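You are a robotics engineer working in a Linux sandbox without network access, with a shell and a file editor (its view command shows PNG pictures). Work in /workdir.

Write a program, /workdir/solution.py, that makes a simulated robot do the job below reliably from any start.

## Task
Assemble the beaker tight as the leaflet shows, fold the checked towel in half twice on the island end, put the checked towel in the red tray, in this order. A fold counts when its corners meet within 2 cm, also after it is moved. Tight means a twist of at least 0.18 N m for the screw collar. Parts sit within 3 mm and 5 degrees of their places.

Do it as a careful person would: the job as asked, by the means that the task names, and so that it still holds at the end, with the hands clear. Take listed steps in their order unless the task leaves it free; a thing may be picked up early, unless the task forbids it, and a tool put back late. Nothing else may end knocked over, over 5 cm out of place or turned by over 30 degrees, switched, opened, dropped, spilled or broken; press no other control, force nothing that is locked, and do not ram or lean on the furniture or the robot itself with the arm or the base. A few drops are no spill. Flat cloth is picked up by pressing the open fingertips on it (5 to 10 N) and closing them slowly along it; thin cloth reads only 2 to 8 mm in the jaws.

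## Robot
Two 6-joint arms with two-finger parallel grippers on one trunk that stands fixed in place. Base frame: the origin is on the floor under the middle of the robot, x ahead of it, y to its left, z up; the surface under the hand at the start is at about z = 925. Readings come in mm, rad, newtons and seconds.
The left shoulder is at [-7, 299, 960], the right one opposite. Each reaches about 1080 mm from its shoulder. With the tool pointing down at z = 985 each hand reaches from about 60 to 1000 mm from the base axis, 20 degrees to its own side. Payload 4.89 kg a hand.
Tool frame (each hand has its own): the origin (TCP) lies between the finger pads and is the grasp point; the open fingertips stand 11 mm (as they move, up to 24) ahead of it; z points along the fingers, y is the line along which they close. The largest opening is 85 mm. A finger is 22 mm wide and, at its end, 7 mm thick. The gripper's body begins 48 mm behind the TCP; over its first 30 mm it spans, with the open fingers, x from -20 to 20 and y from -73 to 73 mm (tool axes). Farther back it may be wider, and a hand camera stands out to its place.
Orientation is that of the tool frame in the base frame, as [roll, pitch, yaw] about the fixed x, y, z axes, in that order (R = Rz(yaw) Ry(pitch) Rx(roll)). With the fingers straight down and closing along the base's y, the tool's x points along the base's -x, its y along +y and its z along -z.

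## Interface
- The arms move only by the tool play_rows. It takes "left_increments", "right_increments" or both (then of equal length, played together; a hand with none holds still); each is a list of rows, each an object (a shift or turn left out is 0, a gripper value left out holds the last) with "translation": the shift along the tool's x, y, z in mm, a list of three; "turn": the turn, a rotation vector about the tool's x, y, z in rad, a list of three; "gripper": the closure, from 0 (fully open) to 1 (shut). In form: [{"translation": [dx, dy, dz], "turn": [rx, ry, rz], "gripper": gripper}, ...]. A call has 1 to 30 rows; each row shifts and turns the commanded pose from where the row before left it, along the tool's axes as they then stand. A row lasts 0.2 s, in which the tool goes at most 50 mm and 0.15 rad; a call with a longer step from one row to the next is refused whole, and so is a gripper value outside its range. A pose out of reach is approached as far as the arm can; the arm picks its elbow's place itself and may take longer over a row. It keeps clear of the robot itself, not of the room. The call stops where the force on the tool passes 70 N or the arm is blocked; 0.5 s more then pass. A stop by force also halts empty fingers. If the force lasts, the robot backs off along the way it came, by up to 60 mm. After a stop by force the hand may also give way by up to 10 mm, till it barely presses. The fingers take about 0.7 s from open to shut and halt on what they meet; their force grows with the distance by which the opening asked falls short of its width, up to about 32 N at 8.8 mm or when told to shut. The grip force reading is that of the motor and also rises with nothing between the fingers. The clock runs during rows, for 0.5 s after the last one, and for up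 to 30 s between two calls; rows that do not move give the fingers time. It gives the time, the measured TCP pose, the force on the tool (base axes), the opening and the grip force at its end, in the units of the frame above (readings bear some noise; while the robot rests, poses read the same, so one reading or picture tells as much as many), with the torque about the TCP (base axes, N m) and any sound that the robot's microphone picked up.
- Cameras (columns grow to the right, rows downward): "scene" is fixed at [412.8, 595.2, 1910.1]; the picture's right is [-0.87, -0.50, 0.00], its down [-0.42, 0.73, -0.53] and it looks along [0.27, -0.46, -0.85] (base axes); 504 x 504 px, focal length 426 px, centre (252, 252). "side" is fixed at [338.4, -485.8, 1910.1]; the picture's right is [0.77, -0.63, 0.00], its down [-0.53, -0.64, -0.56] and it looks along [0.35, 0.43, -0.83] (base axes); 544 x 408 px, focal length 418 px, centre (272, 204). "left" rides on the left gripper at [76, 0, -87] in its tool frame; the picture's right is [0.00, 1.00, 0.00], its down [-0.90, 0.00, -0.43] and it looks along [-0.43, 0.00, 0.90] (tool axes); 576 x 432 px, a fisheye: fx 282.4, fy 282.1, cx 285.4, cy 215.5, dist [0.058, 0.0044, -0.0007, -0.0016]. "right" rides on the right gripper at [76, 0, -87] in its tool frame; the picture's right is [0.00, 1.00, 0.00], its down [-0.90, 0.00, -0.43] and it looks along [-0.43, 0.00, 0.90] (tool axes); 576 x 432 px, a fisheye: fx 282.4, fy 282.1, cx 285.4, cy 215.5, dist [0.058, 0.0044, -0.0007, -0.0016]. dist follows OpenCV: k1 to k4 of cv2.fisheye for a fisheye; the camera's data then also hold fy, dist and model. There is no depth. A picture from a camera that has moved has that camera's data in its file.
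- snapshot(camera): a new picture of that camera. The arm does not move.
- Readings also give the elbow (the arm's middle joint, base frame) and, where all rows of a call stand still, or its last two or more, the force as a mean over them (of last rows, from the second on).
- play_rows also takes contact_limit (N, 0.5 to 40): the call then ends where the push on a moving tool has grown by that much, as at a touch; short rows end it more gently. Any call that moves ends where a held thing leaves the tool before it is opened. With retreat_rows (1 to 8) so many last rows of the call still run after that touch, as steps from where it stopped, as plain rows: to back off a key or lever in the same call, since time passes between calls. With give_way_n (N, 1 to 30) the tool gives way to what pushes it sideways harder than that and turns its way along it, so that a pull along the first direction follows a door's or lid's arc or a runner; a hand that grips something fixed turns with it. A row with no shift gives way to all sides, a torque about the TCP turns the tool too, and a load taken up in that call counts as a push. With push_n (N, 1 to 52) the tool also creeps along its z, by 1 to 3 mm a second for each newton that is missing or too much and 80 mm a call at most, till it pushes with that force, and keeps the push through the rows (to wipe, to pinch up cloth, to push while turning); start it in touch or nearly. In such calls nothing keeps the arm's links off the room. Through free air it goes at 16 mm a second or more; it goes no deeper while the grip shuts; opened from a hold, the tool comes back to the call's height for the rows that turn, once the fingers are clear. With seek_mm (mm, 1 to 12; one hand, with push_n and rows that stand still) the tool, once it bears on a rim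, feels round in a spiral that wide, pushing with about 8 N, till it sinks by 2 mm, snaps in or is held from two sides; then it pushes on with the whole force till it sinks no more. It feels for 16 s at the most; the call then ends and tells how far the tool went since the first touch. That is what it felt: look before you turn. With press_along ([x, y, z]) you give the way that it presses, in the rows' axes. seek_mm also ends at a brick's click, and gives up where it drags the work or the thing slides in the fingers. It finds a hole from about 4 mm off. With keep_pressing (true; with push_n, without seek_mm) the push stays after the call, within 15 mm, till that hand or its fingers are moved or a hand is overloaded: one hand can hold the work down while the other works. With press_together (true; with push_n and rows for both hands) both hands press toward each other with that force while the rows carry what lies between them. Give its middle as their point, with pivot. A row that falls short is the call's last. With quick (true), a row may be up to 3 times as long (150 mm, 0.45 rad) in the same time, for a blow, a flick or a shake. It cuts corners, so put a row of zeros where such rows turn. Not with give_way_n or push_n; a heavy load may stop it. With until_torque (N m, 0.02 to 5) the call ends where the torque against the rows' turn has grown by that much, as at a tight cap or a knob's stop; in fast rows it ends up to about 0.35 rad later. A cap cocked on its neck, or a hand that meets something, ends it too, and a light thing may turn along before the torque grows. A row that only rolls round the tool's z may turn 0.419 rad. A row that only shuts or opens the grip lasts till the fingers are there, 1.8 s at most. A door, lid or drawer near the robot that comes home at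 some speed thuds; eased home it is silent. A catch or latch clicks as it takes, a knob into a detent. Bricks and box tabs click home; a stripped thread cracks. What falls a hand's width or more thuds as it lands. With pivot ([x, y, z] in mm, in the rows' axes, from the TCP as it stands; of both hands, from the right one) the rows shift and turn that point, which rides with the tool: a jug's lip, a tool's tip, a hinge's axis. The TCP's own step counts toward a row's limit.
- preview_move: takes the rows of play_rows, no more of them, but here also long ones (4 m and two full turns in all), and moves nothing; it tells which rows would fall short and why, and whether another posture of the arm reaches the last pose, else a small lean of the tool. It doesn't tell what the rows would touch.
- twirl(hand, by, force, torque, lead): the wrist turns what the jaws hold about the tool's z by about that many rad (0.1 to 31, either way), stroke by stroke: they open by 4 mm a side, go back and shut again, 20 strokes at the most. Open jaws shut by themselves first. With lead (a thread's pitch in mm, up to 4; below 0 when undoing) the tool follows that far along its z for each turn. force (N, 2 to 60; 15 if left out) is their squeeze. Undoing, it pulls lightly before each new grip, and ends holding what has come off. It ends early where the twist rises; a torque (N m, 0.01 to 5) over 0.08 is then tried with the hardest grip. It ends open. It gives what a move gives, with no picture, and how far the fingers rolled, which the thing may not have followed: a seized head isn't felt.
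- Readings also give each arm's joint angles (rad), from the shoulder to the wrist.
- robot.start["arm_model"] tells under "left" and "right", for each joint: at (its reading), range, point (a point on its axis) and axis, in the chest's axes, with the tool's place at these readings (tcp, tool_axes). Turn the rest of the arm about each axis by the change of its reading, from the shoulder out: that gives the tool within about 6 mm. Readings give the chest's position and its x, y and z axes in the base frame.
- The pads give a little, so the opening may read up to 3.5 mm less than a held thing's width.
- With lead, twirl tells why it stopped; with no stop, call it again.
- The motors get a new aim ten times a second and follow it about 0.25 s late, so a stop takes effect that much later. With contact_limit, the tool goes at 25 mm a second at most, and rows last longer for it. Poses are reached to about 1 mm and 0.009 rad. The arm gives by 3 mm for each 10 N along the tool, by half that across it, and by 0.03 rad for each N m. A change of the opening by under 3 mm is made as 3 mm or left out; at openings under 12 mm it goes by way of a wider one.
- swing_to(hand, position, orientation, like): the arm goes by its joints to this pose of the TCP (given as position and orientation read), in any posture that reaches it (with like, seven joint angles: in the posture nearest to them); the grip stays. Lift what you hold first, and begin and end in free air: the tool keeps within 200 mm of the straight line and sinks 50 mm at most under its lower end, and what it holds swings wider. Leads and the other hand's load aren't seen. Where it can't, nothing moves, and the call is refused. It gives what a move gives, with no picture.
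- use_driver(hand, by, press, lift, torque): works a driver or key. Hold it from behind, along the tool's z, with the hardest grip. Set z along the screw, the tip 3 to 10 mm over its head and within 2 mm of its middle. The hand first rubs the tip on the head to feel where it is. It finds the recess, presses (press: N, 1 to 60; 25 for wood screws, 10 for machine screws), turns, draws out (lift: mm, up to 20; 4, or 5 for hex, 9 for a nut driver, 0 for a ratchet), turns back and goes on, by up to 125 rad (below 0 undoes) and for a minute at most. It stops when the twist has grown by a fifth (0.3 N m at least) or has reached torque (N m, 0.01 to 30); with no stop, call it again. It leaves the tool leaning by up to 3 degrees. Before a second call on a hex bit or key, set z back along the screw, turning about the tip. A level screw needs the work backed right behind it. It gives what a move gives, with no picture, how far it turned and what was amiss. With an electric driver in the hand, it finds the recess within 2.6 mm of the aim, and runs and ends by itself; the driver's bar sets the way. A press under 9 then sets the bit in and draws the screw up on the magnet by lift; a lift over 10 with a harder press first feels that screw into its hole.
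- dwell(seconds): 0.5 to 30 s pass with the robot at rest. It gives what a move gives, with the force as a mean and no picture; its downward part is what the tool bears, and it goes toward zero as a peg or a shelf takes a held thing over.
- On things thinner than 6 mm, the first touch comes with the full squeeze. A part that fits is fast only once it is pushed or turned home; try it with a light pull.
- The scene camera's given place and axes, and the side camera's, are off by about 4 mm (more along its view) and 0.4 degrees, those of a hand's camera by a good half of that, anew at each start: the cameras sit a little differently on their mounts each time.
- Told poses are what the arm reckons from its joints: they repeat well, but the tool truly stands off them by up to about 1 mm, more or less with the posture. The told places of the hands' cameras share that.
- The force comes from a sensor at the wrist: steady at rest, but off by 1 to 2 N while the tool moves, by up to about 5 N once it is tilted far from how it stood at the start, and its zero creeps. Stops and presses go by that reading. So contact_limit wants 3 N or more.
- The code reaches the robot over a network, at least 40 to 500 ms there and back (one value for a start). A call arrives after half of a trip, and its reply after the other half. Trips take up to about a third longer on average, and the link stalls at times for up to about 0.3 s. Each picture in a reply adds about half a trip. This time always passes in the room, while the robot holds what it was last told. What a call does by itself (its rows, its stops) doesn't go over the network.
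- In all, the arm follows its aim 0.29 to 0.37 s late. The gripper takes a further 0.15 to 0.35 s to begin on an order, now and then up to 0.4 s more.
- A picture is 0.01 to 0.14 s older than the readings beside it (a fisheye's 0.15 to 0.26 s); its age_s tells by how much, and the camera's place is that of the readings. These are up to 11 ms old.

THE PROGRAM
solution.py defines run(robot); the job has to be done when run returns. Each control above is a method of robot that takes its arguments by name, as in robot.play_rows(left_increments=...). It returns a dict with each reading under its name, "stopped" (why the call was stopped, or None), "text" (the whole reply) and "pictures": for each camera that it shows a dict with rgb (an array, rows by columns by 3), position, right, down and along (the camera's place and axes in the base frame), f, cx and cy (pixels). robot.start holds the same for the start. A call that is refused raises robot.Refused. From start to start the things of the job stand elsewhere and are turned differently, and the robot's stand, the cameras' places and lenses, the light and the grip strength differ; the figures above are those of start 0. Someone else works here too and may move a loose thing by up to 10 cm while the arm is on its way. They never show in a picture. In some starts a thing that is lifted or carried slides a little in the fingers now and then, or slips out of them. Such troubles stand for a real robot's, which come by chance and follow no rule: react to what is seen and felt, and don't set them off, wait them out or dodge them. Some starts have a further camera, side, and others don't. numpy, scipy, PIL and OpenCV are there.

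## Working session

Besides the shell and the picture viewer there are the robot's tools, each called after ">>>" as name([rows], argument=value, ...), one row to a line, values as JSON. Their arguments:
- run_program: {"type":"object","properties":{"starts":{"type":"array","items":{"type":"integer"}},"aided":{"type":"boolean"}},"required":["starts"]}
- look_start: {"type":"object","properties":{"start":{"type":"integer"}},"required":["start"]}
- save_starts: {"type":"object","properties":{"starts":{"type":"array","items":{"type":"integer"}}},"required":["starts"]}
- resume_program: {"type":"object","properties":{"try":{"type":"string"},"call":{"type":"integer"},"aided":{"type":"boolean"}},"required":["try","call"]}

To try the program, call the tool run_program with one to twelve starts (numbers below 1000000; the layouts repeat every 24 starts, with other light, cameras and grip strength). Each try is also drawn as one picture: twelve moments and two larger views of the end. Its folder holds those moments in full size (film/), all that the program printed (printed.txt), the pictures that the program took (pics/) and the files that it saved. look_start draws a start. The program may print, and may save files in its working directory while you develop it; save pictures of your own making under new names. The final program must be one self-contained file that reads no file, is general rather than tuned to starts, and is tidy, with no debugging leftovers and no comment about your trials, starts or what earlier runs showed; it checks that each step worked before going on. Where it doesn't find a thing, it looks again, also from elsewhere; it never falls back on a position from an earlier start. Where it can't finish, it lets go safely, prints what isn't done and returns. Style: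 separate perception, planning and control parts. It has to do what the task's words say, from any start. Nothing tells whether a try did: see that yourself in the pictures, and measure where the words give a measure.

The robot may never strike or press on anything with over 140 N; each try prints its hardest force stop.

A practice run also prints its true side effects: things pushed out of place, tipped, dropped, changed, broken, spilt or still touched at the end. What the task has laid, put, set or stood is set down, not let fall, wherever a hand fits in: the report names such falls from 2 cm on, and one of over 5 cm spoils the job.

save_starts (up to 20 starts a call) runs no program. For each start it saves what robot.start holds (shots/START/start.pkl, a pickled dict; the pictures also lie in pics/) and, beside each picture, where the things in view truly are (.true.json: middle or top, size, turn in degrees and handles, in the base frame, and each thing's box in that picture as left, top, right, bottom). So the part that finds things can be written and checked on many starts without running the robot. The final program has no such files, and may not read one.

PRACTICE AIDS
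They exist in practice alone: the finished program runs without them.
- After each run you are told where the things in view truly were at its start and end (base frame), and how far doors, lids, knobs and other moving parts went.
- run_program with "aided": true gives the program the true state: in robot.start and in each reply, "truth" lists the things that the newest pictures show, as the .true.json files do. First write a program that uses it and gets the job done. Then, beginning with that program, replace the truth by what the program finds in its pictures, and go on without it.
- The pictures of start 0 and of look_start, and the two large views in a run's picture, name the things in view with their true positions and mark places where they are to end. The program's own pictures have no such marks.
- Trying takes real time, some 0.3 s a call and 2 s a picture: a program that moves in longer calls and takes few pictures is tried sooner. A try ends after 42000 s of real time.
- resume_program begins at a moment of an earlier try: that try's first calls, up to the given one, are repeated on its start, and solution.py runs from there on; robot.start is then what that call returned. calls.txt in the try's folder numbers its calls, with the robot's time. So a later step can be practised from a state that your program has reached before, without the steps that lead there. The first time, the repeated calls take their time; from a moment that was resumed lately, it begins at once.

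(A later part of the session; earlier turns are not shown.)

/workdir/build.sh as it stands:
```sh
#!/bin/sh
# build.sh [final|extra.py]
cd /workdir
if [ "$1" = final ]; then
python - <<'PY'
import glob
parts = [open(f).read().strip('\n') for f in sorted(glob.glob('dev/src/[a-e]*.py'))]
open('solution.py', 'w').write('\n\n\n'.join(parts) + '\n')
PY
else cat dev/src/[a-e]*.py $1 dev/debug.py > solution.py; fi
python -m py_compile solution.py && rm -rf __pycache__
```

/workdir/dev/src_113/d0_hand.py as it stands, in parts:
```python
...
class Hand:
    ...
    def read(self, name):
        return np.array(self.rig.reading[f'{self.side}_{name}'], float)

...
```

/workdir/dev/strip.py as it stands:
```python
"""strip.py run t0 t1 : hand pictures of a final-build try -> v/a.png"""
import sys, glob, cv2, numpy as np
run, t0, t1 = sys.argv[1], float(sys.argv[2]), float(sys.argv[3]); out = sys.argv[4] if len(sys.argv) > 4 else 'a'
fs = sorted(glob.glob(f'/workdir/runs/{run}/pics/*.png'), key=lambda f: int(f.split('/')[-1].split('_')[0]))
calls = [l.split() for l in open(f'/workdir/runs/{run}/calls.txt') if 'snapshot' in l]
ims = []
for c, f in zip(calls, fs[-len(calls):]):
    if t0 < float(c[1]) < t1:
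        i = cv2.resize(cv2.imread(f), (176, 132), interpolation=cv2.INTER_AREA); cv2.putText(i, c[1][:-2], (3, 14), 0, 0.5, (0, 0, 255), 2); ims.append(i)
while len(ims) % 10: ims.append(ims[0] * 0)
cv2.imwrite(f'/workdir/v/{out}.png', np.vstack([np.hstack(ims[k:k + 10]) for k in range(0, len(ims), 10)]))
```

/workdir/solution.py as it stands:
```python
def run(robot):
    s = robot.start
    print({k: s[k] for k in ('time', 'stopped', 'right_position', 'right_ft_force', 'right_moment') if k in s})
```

>>> resume_program(try="114_start247", call=189)

```text
start 247: the program ran to its end; ended at 346 s after 0 calls; force stops 0; side effects: du collar is still touched; picture: runs/116_start247/film.png
truly, at the start (base frame, mm): beaker cup middle [653.0, -241.0, 990.0], turned 0.0 degrees; handle ring middle [911.0, -266.0, 949.0], turned -10.0 degrees; spout middle [781.0, -260.0, 957.0], turned -98.0 degrees; screw collar middle [640.0, -374.0, 948.0], turned -32.0 degrees; spout cover middle [765.0, -437.0, 959.0], turned -152.0 degrees; checked towel middle [800.0, 13.0, 926.0], its own corners [[651.0, 218.0, 926.0], [650.0, -194.0, 926.0], [950.0, -194.0, 926.0], [948.0, 217.0, 926.0]], 100% lying open; island end top [740.0, -112.0, 925.0], turned -90.0 degrees; tray top [694.0, 359.0, 929.0], turned -85.0 degrees
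truly, at the end (base frame, mm): beaker cup middle [515.0, -446.0, 979.0], turned 0.0 degrees; handle ring middle [515.0, -447.0, 993.0], turned -177.0 degrees; spout middle [516.0, -446.0, 1044.0], turned -99.0 degrees; screw collar middle [515.0, -446.0, 1035.0], turned -9.0 degrees; spout cover middle [765.0, -437.0, 959.0], turned -152.0 degrees; checked towel middle [800.0, 13.0, 926.0], its own corners [[651.0, 218.0, 926.0], [650.0, -194.0, 926.0], [950.0, -194.0, 926.0], [948.0, 217.0, 926.0]], 100% lying open; island end top [740.0, -112.0, 925.0], turned -90.0 degrees; tray top [694.0, 359.0, 929.0], turned -85.0 degrees; orange t-shirt middle [761.0, -589.0, 955.0], its own corners (two of the hem, then the upper outer ends) [[729.0, -600.0, 934.0], [755.0, -607.0, 926.0], [819.0, -675.0, 926.0], [734.0, -489.0, 927.0]], the middle of its top edge [805.0, -572.0, 927.0], 21% lying open; drying board middle [787.0, -335.0, 957.0], turned -93.0 degrees; red tray middle [694.0, 359.0, 942.0], turned -85.0 degrees
{'time': 345.8, 'stopped': None, 'right_position': [515.7, -446.4, 1059.8], 'right_ft_force': [0.2, -0.3, 0.6], 'right_moment': [0.07, 0.01, -0.03]}
```

>>> resume_program(try="114_start247", call=223)

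```text
start 247: the program ran to its end; ended at 436 s after 0 calls; force stops 1, the hardest at 70 N; side effects: du collar is still touched; picture: runs/117_start247/film.png
truly, at the start (base frame, mm): beaker cup middle [653.0, -241.0, 990.0], turned 0.0 degrees; handle ring middle [911.0, -266.0, 949.0], turned -10.0 degrees; spout middle [781.0, -260.0, 957.0], turned -98.0 degrees; screw collar middle [640.0, -374.0, 948.0], turned -32.0 degrees; spout cover middle [765.0, -437.0, 959.0], turned -152.0 degrees; checked towel middle [800.0, 13.0, 926.0], its own corners [[651.0, 218.0, 926.0], [650.0, -194.0, 926.0], [950.0, -194.0, 926.0], [948.0, 217.0, 926.0]], 100% lying open; island end top [740.0, -112.0, 925.0], turned -90.0 degrees; tray top [694.0, 359.0, 929.0], turned -85.0 degrees
truly, at the end (base frame, mm): beaker cup middle [516.0, -445.0, 978.0], turned -1.0 degrees; handle ring middle [517.0, -446.0, 993.0], turned -178.0 degrees; spout middle [516.0, -445.0, 1044.0], turned -101.0 degrees; screw collar middle [516.0, -445.0, 1030.0], turned 177.0 degrees; spout cover middle [765.0, -437.0, 959.0], turned -152.0 degrees; checked towel middle [800.0, 13.0, 926.0], its own corners [[651.0, 218.0, 926.0], [650.0, -194.0, 926.0], [950.0, -194.0, 926.0], [948.0, 217.0, 926.0]], 100% lying open; island end top [740.0, -112.0, 925.0], turned -90.0 degrees; tray top [694.0, 359.0, 929.0], turned -85.0 degrees; orange t-shirt middle [761.0, -589.0, 955.0], its own corners (two of the hem, then the upper outer ends) [[729.0, -600.0, 934.0], [755.0, -607.0, 926.0], [819.0, -675.0, 926.0], [734.0, -489.0, 927.0]], the middle of its top edge [805.0, -572.0, 927.0], 21% lying open; drying board middle [787.0, -335.0, 957.0], turned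 -93.0 degrees; red tray middle [694.0, 359.0, 942.0], turned -85.0 degrees
{'time': 435.9, 'stopped': 'stopped in row 3 (right hand): the force on the tool passed its limit at 70 N (the readings are from after the stop); the commanded pose is now the measured one', 'right_position': [516.2, -445.7, 1055.4], 'right_ft_force': [-0.1, 1.1, 0.8], 'right_moment': [-0.22, -0.08, -0.05]}
```

```bash
cd /workdir && ./build.sh final && cmp solution.py dev/final_113.py && cmp solution.py runs/114_start247/solution.py && echo restored; for d in runs/113_start* runs/114_start*; do echo -n "$(basename $d):$(grep -c snapshot $d/calls.txt)/$(tail -1 $d/calls.txt | awk '{print int($2)}')s  "; done; echo
```

```text
restored
113_start252:67/737s  113_start253:75/838s  113_start254:72/804s  113_start255:112/1167s  113_start256:85/1089s  113_start257:68/798s  113_start258:75/916s  113_start259:67/757s  113_start260:65/756s  113_start261:72/773s  113_start262:65/768s  113_start263:65/851s  114_start240:69/895s  114_start241:65/777s  114_start242:68/820s  114_start243:76/952s  114_start244:90/1018s  114_start245:66/729s  114_start246:68/798s  114_start247:66/819s  114_start248:65/861s  114_start249:145/1424s  114_start250:72/808s  114_start251:76/970s  
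```

```bash
cd /workdir && python dev/strip.py 114_start243 28 690 a; python dev/strip.py 114_start251 28 700 b; python dev/strip.py 113_start258 28 650 c; python dev/strip.py 113_start253 28 590 d; python - <<'EOF'
import cv2, numpy as np
for out, ks in (('e','ab'),('f','cd')):
    ims=[cv2.imread(f'/workdir/v/{k}.png') for k in ks]
    cv2.imwrite(f'/workdir/v/{out}.png', np.vstack([ims[0], np.full((12,ims[0].shape[1],3),255,np.uint8), ims[1]]))
EOF
```

```text
(no output)
```

View /workdir/v/e.png

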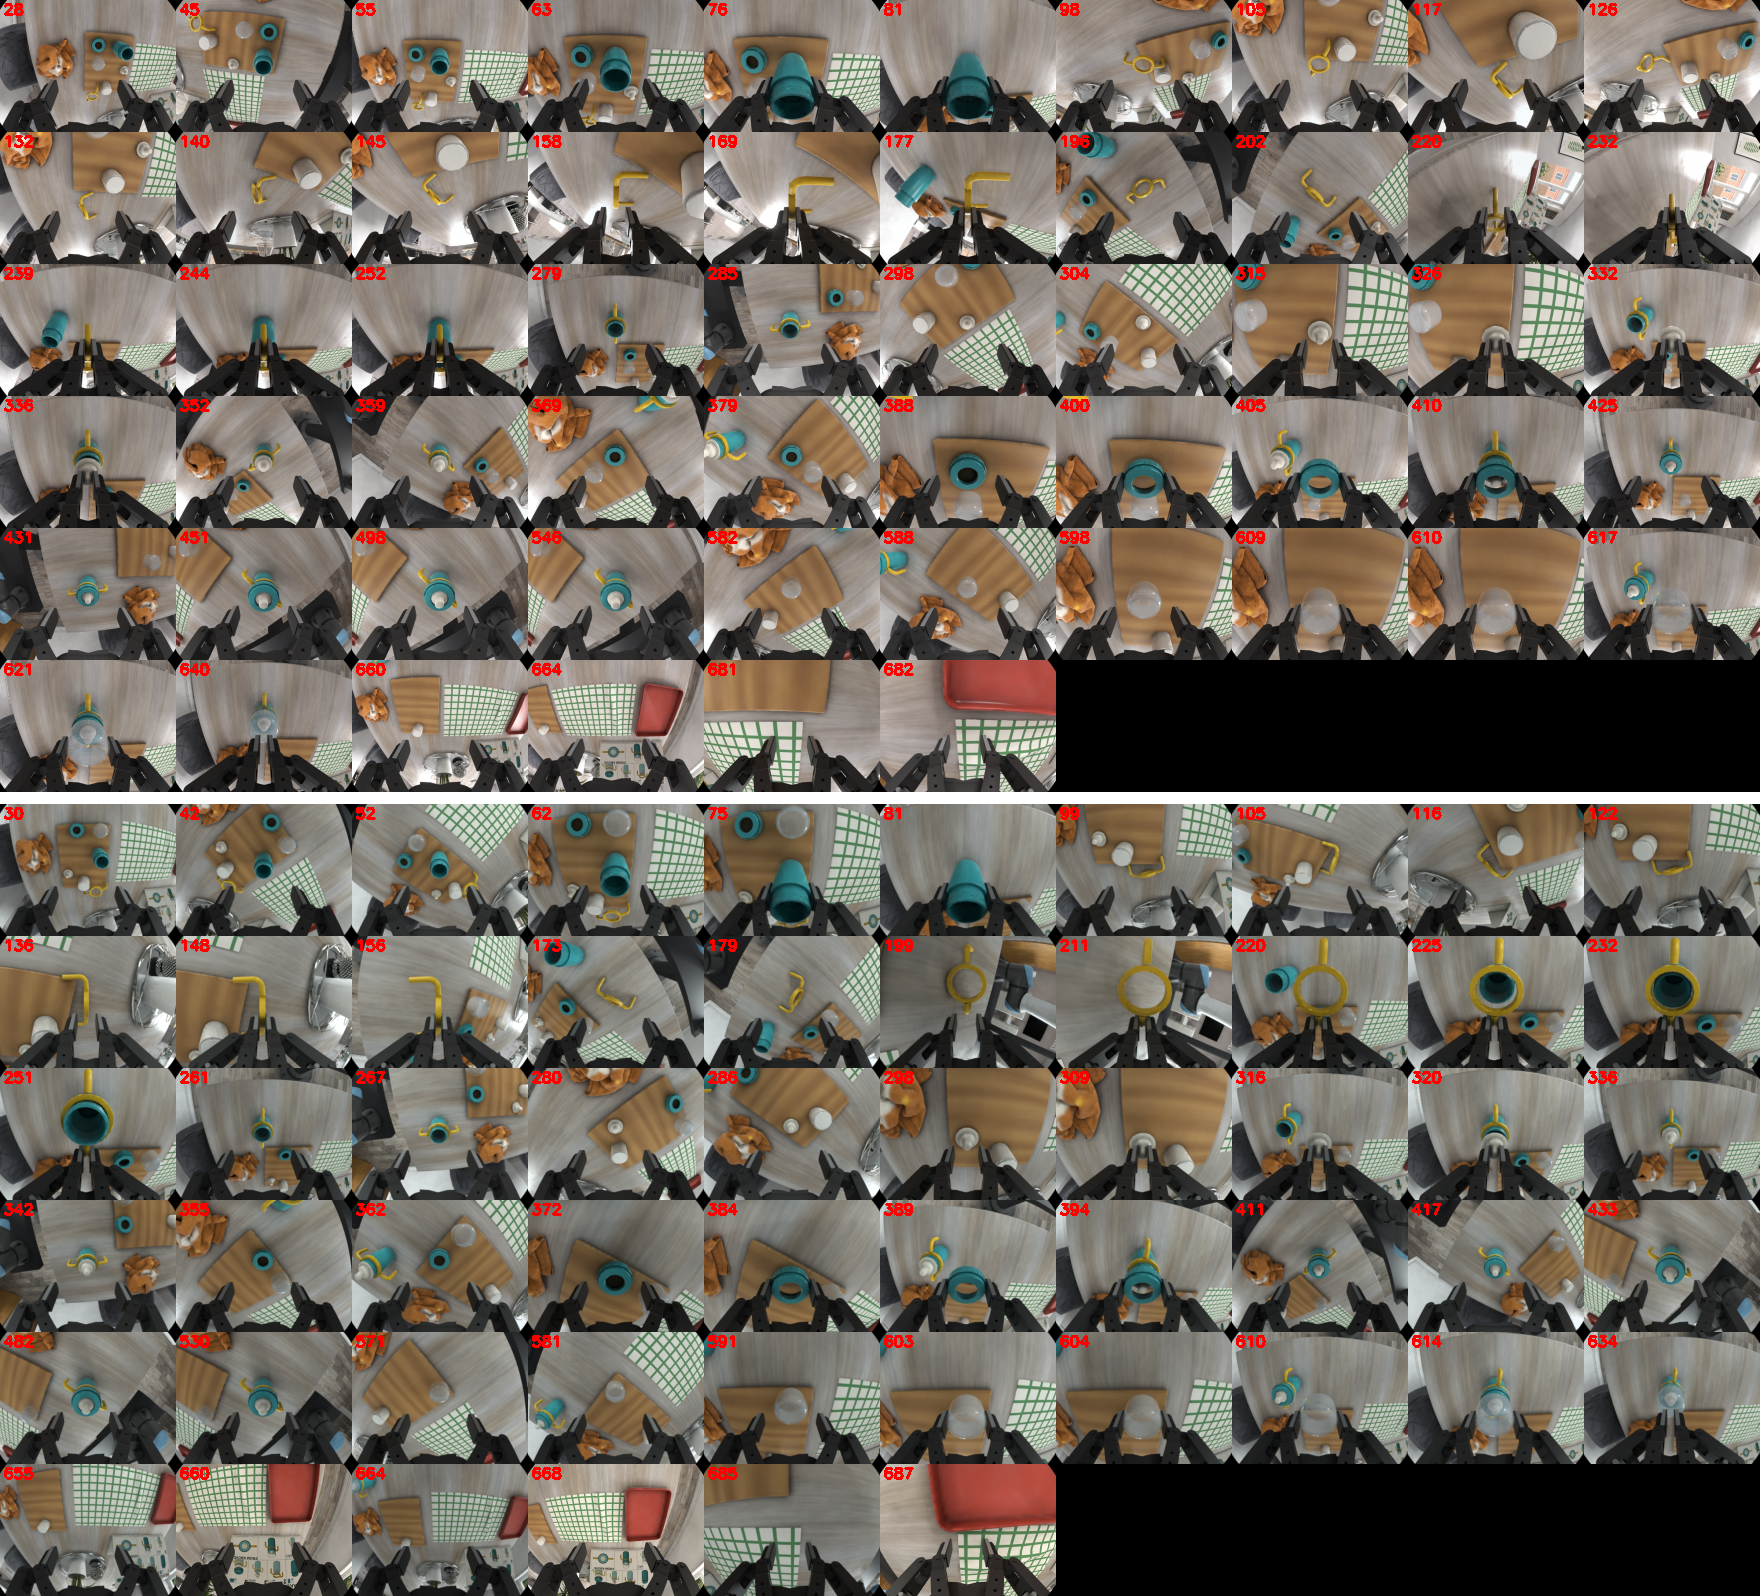

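View /workdir/v/f.png

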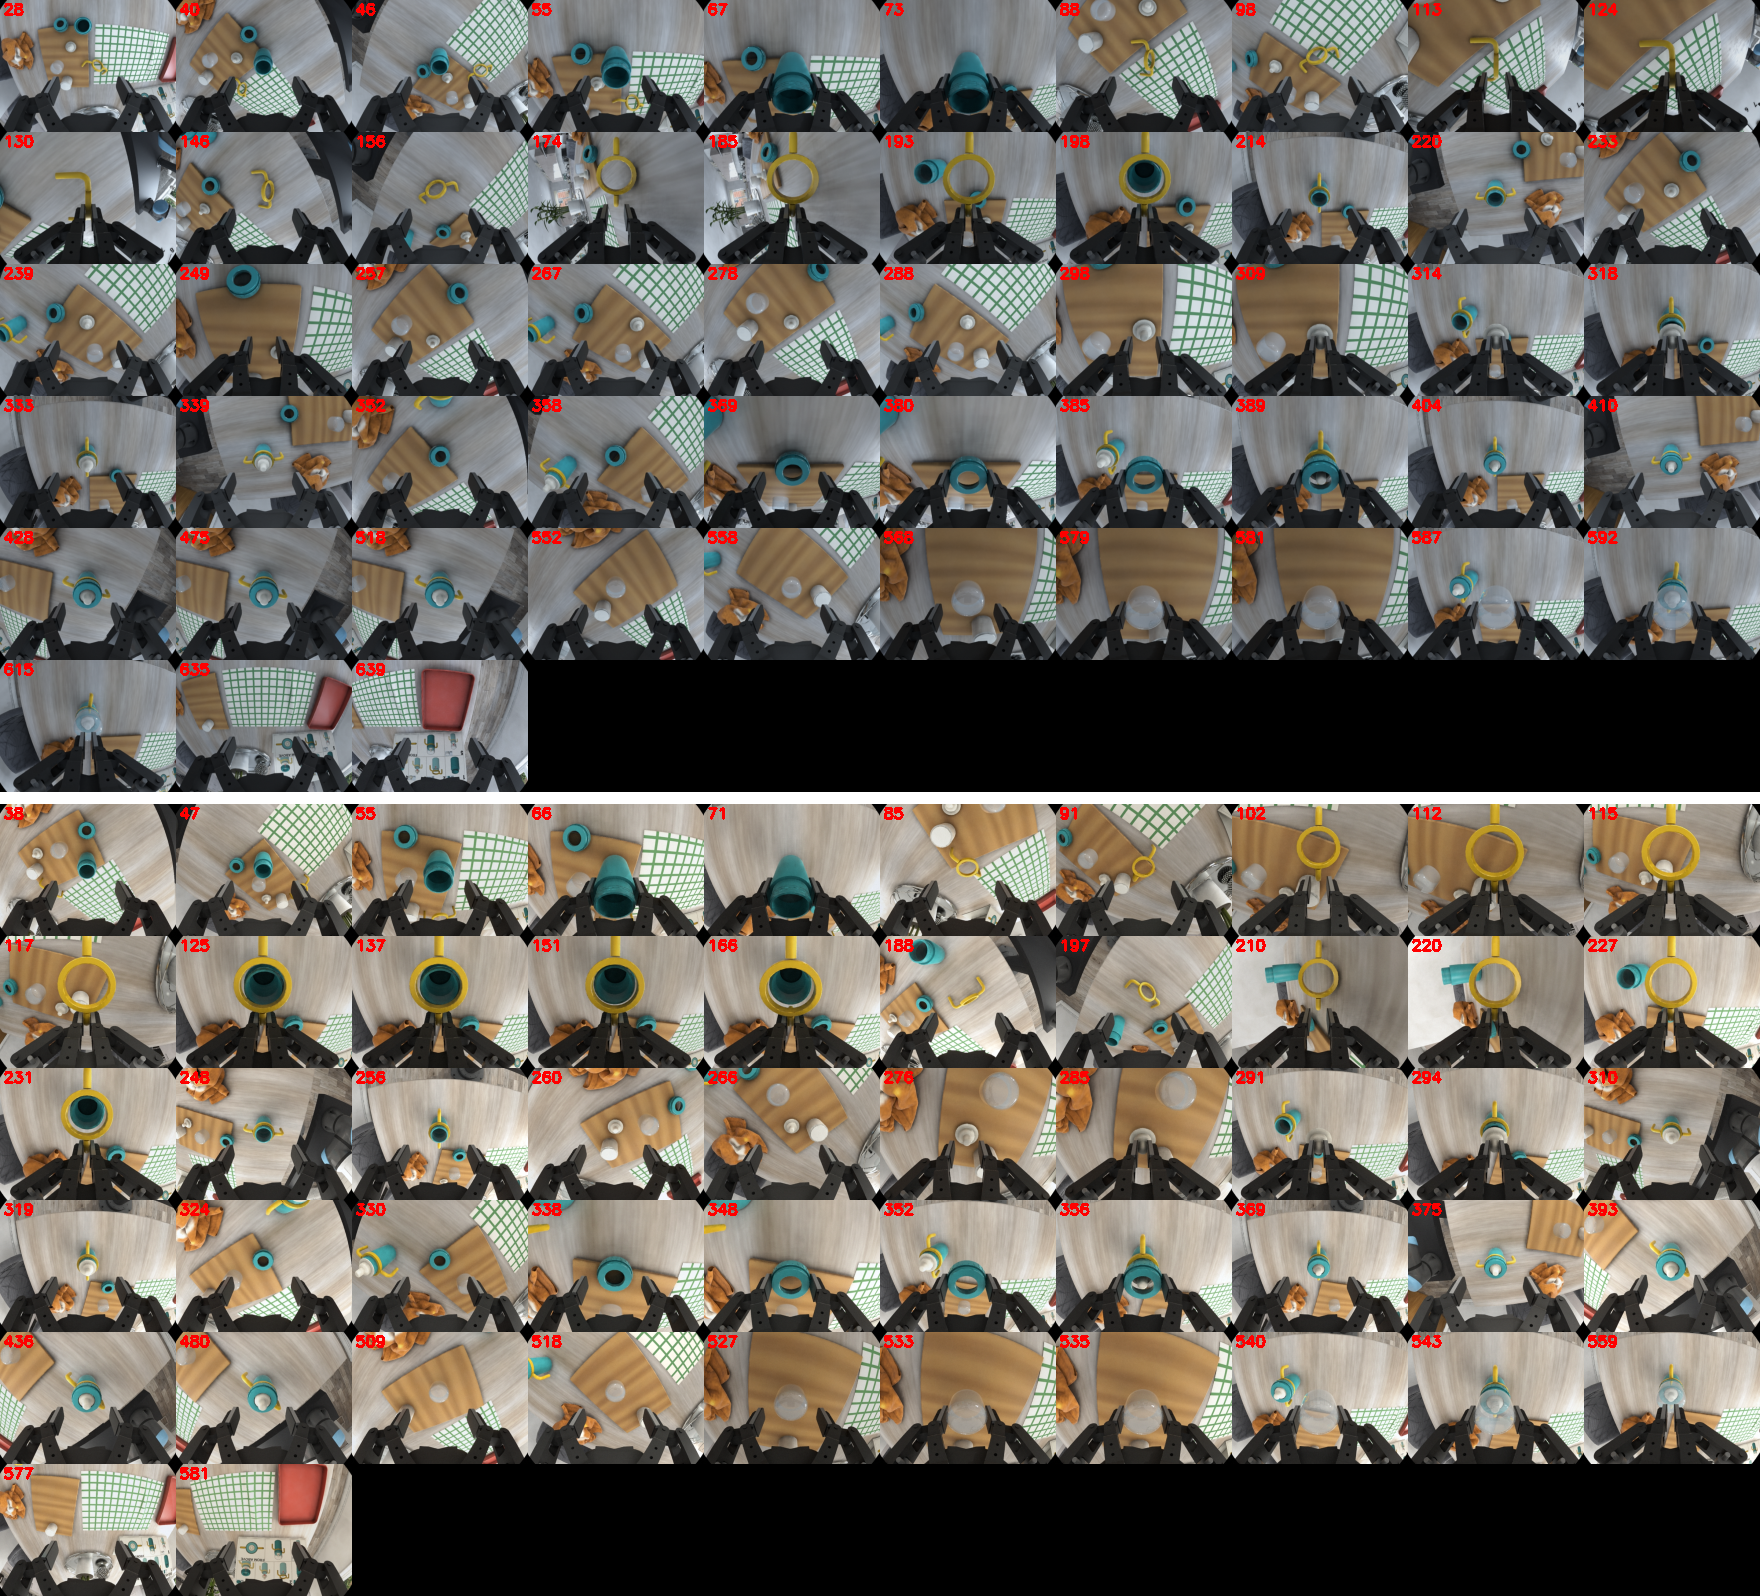

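```bash
cd /workdir && cmp solution.py runs/114_start240/solution.py && cmp solution.py runs/113_start252/solution.py && echo "identical to the tested file"; python -c "import ast;ast.parse(open('solution.py').read());print('parses')"; grep -n -E "^(import|from) " solution.py; grep -n -i -E "open\(|pickle|truth|imwrite|imread|debug|\.load\(|trial|start [0-9]" solution.py; grep -n "print(" solution.py; tail -32 solution.py
```

```text
identical to the tested file
parses
6:from contextlib import suppress
7:from dataclasses import dataclass, field
8:from itertools import product
10:import cv2
11:import numpy as np
12:from scipy import ndimage
13:from scipy.spatial.transform import Rotation
2115:        print(f'Not done: {otherwise} ({trouble}).')
        hand.rise(100)

    def centre_in_tray(self, towel):
        tray = self.scene.tray
        turn = rotvec(turn_onto(long_axis(towel), long_axis(tray)))[2]
        self.slide(sliding(towel.centre, at_height(tray.centre, towel.centre[2]), turn))


# ======================================================================================================
# The job
# ======================================================================================================

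def attempt(step, otherwise):
    """Do a step; where it fails, print what is left undone. Tells whether it worked."""
    try:
        step()
    except Exception as trouble:
        print(f'Not done: {otherwise} ({trouble}).')
        return False
    return True


def run(robot):
    rig, scene = Rig(robot), Scene()
    assembler, folder = Assembler(rig.right, scene), Folder(rig, scene)
    if not attempt(rig.calibrate, 'the beaker and the towel are untouched'):
        return
    if not attempt(assembler.assemble, 'the beaker is not assembled'):
        attempt(assembler.abandon, 'a part of the beaker is not put down')
    if not attempt(folder.finish, 'the towel is not folded twice and in the tray'):
        attempt(folder.put_back, 'the towel is not put down')
    attempt(folder.stand_clear, 'the hands are not parked')
```

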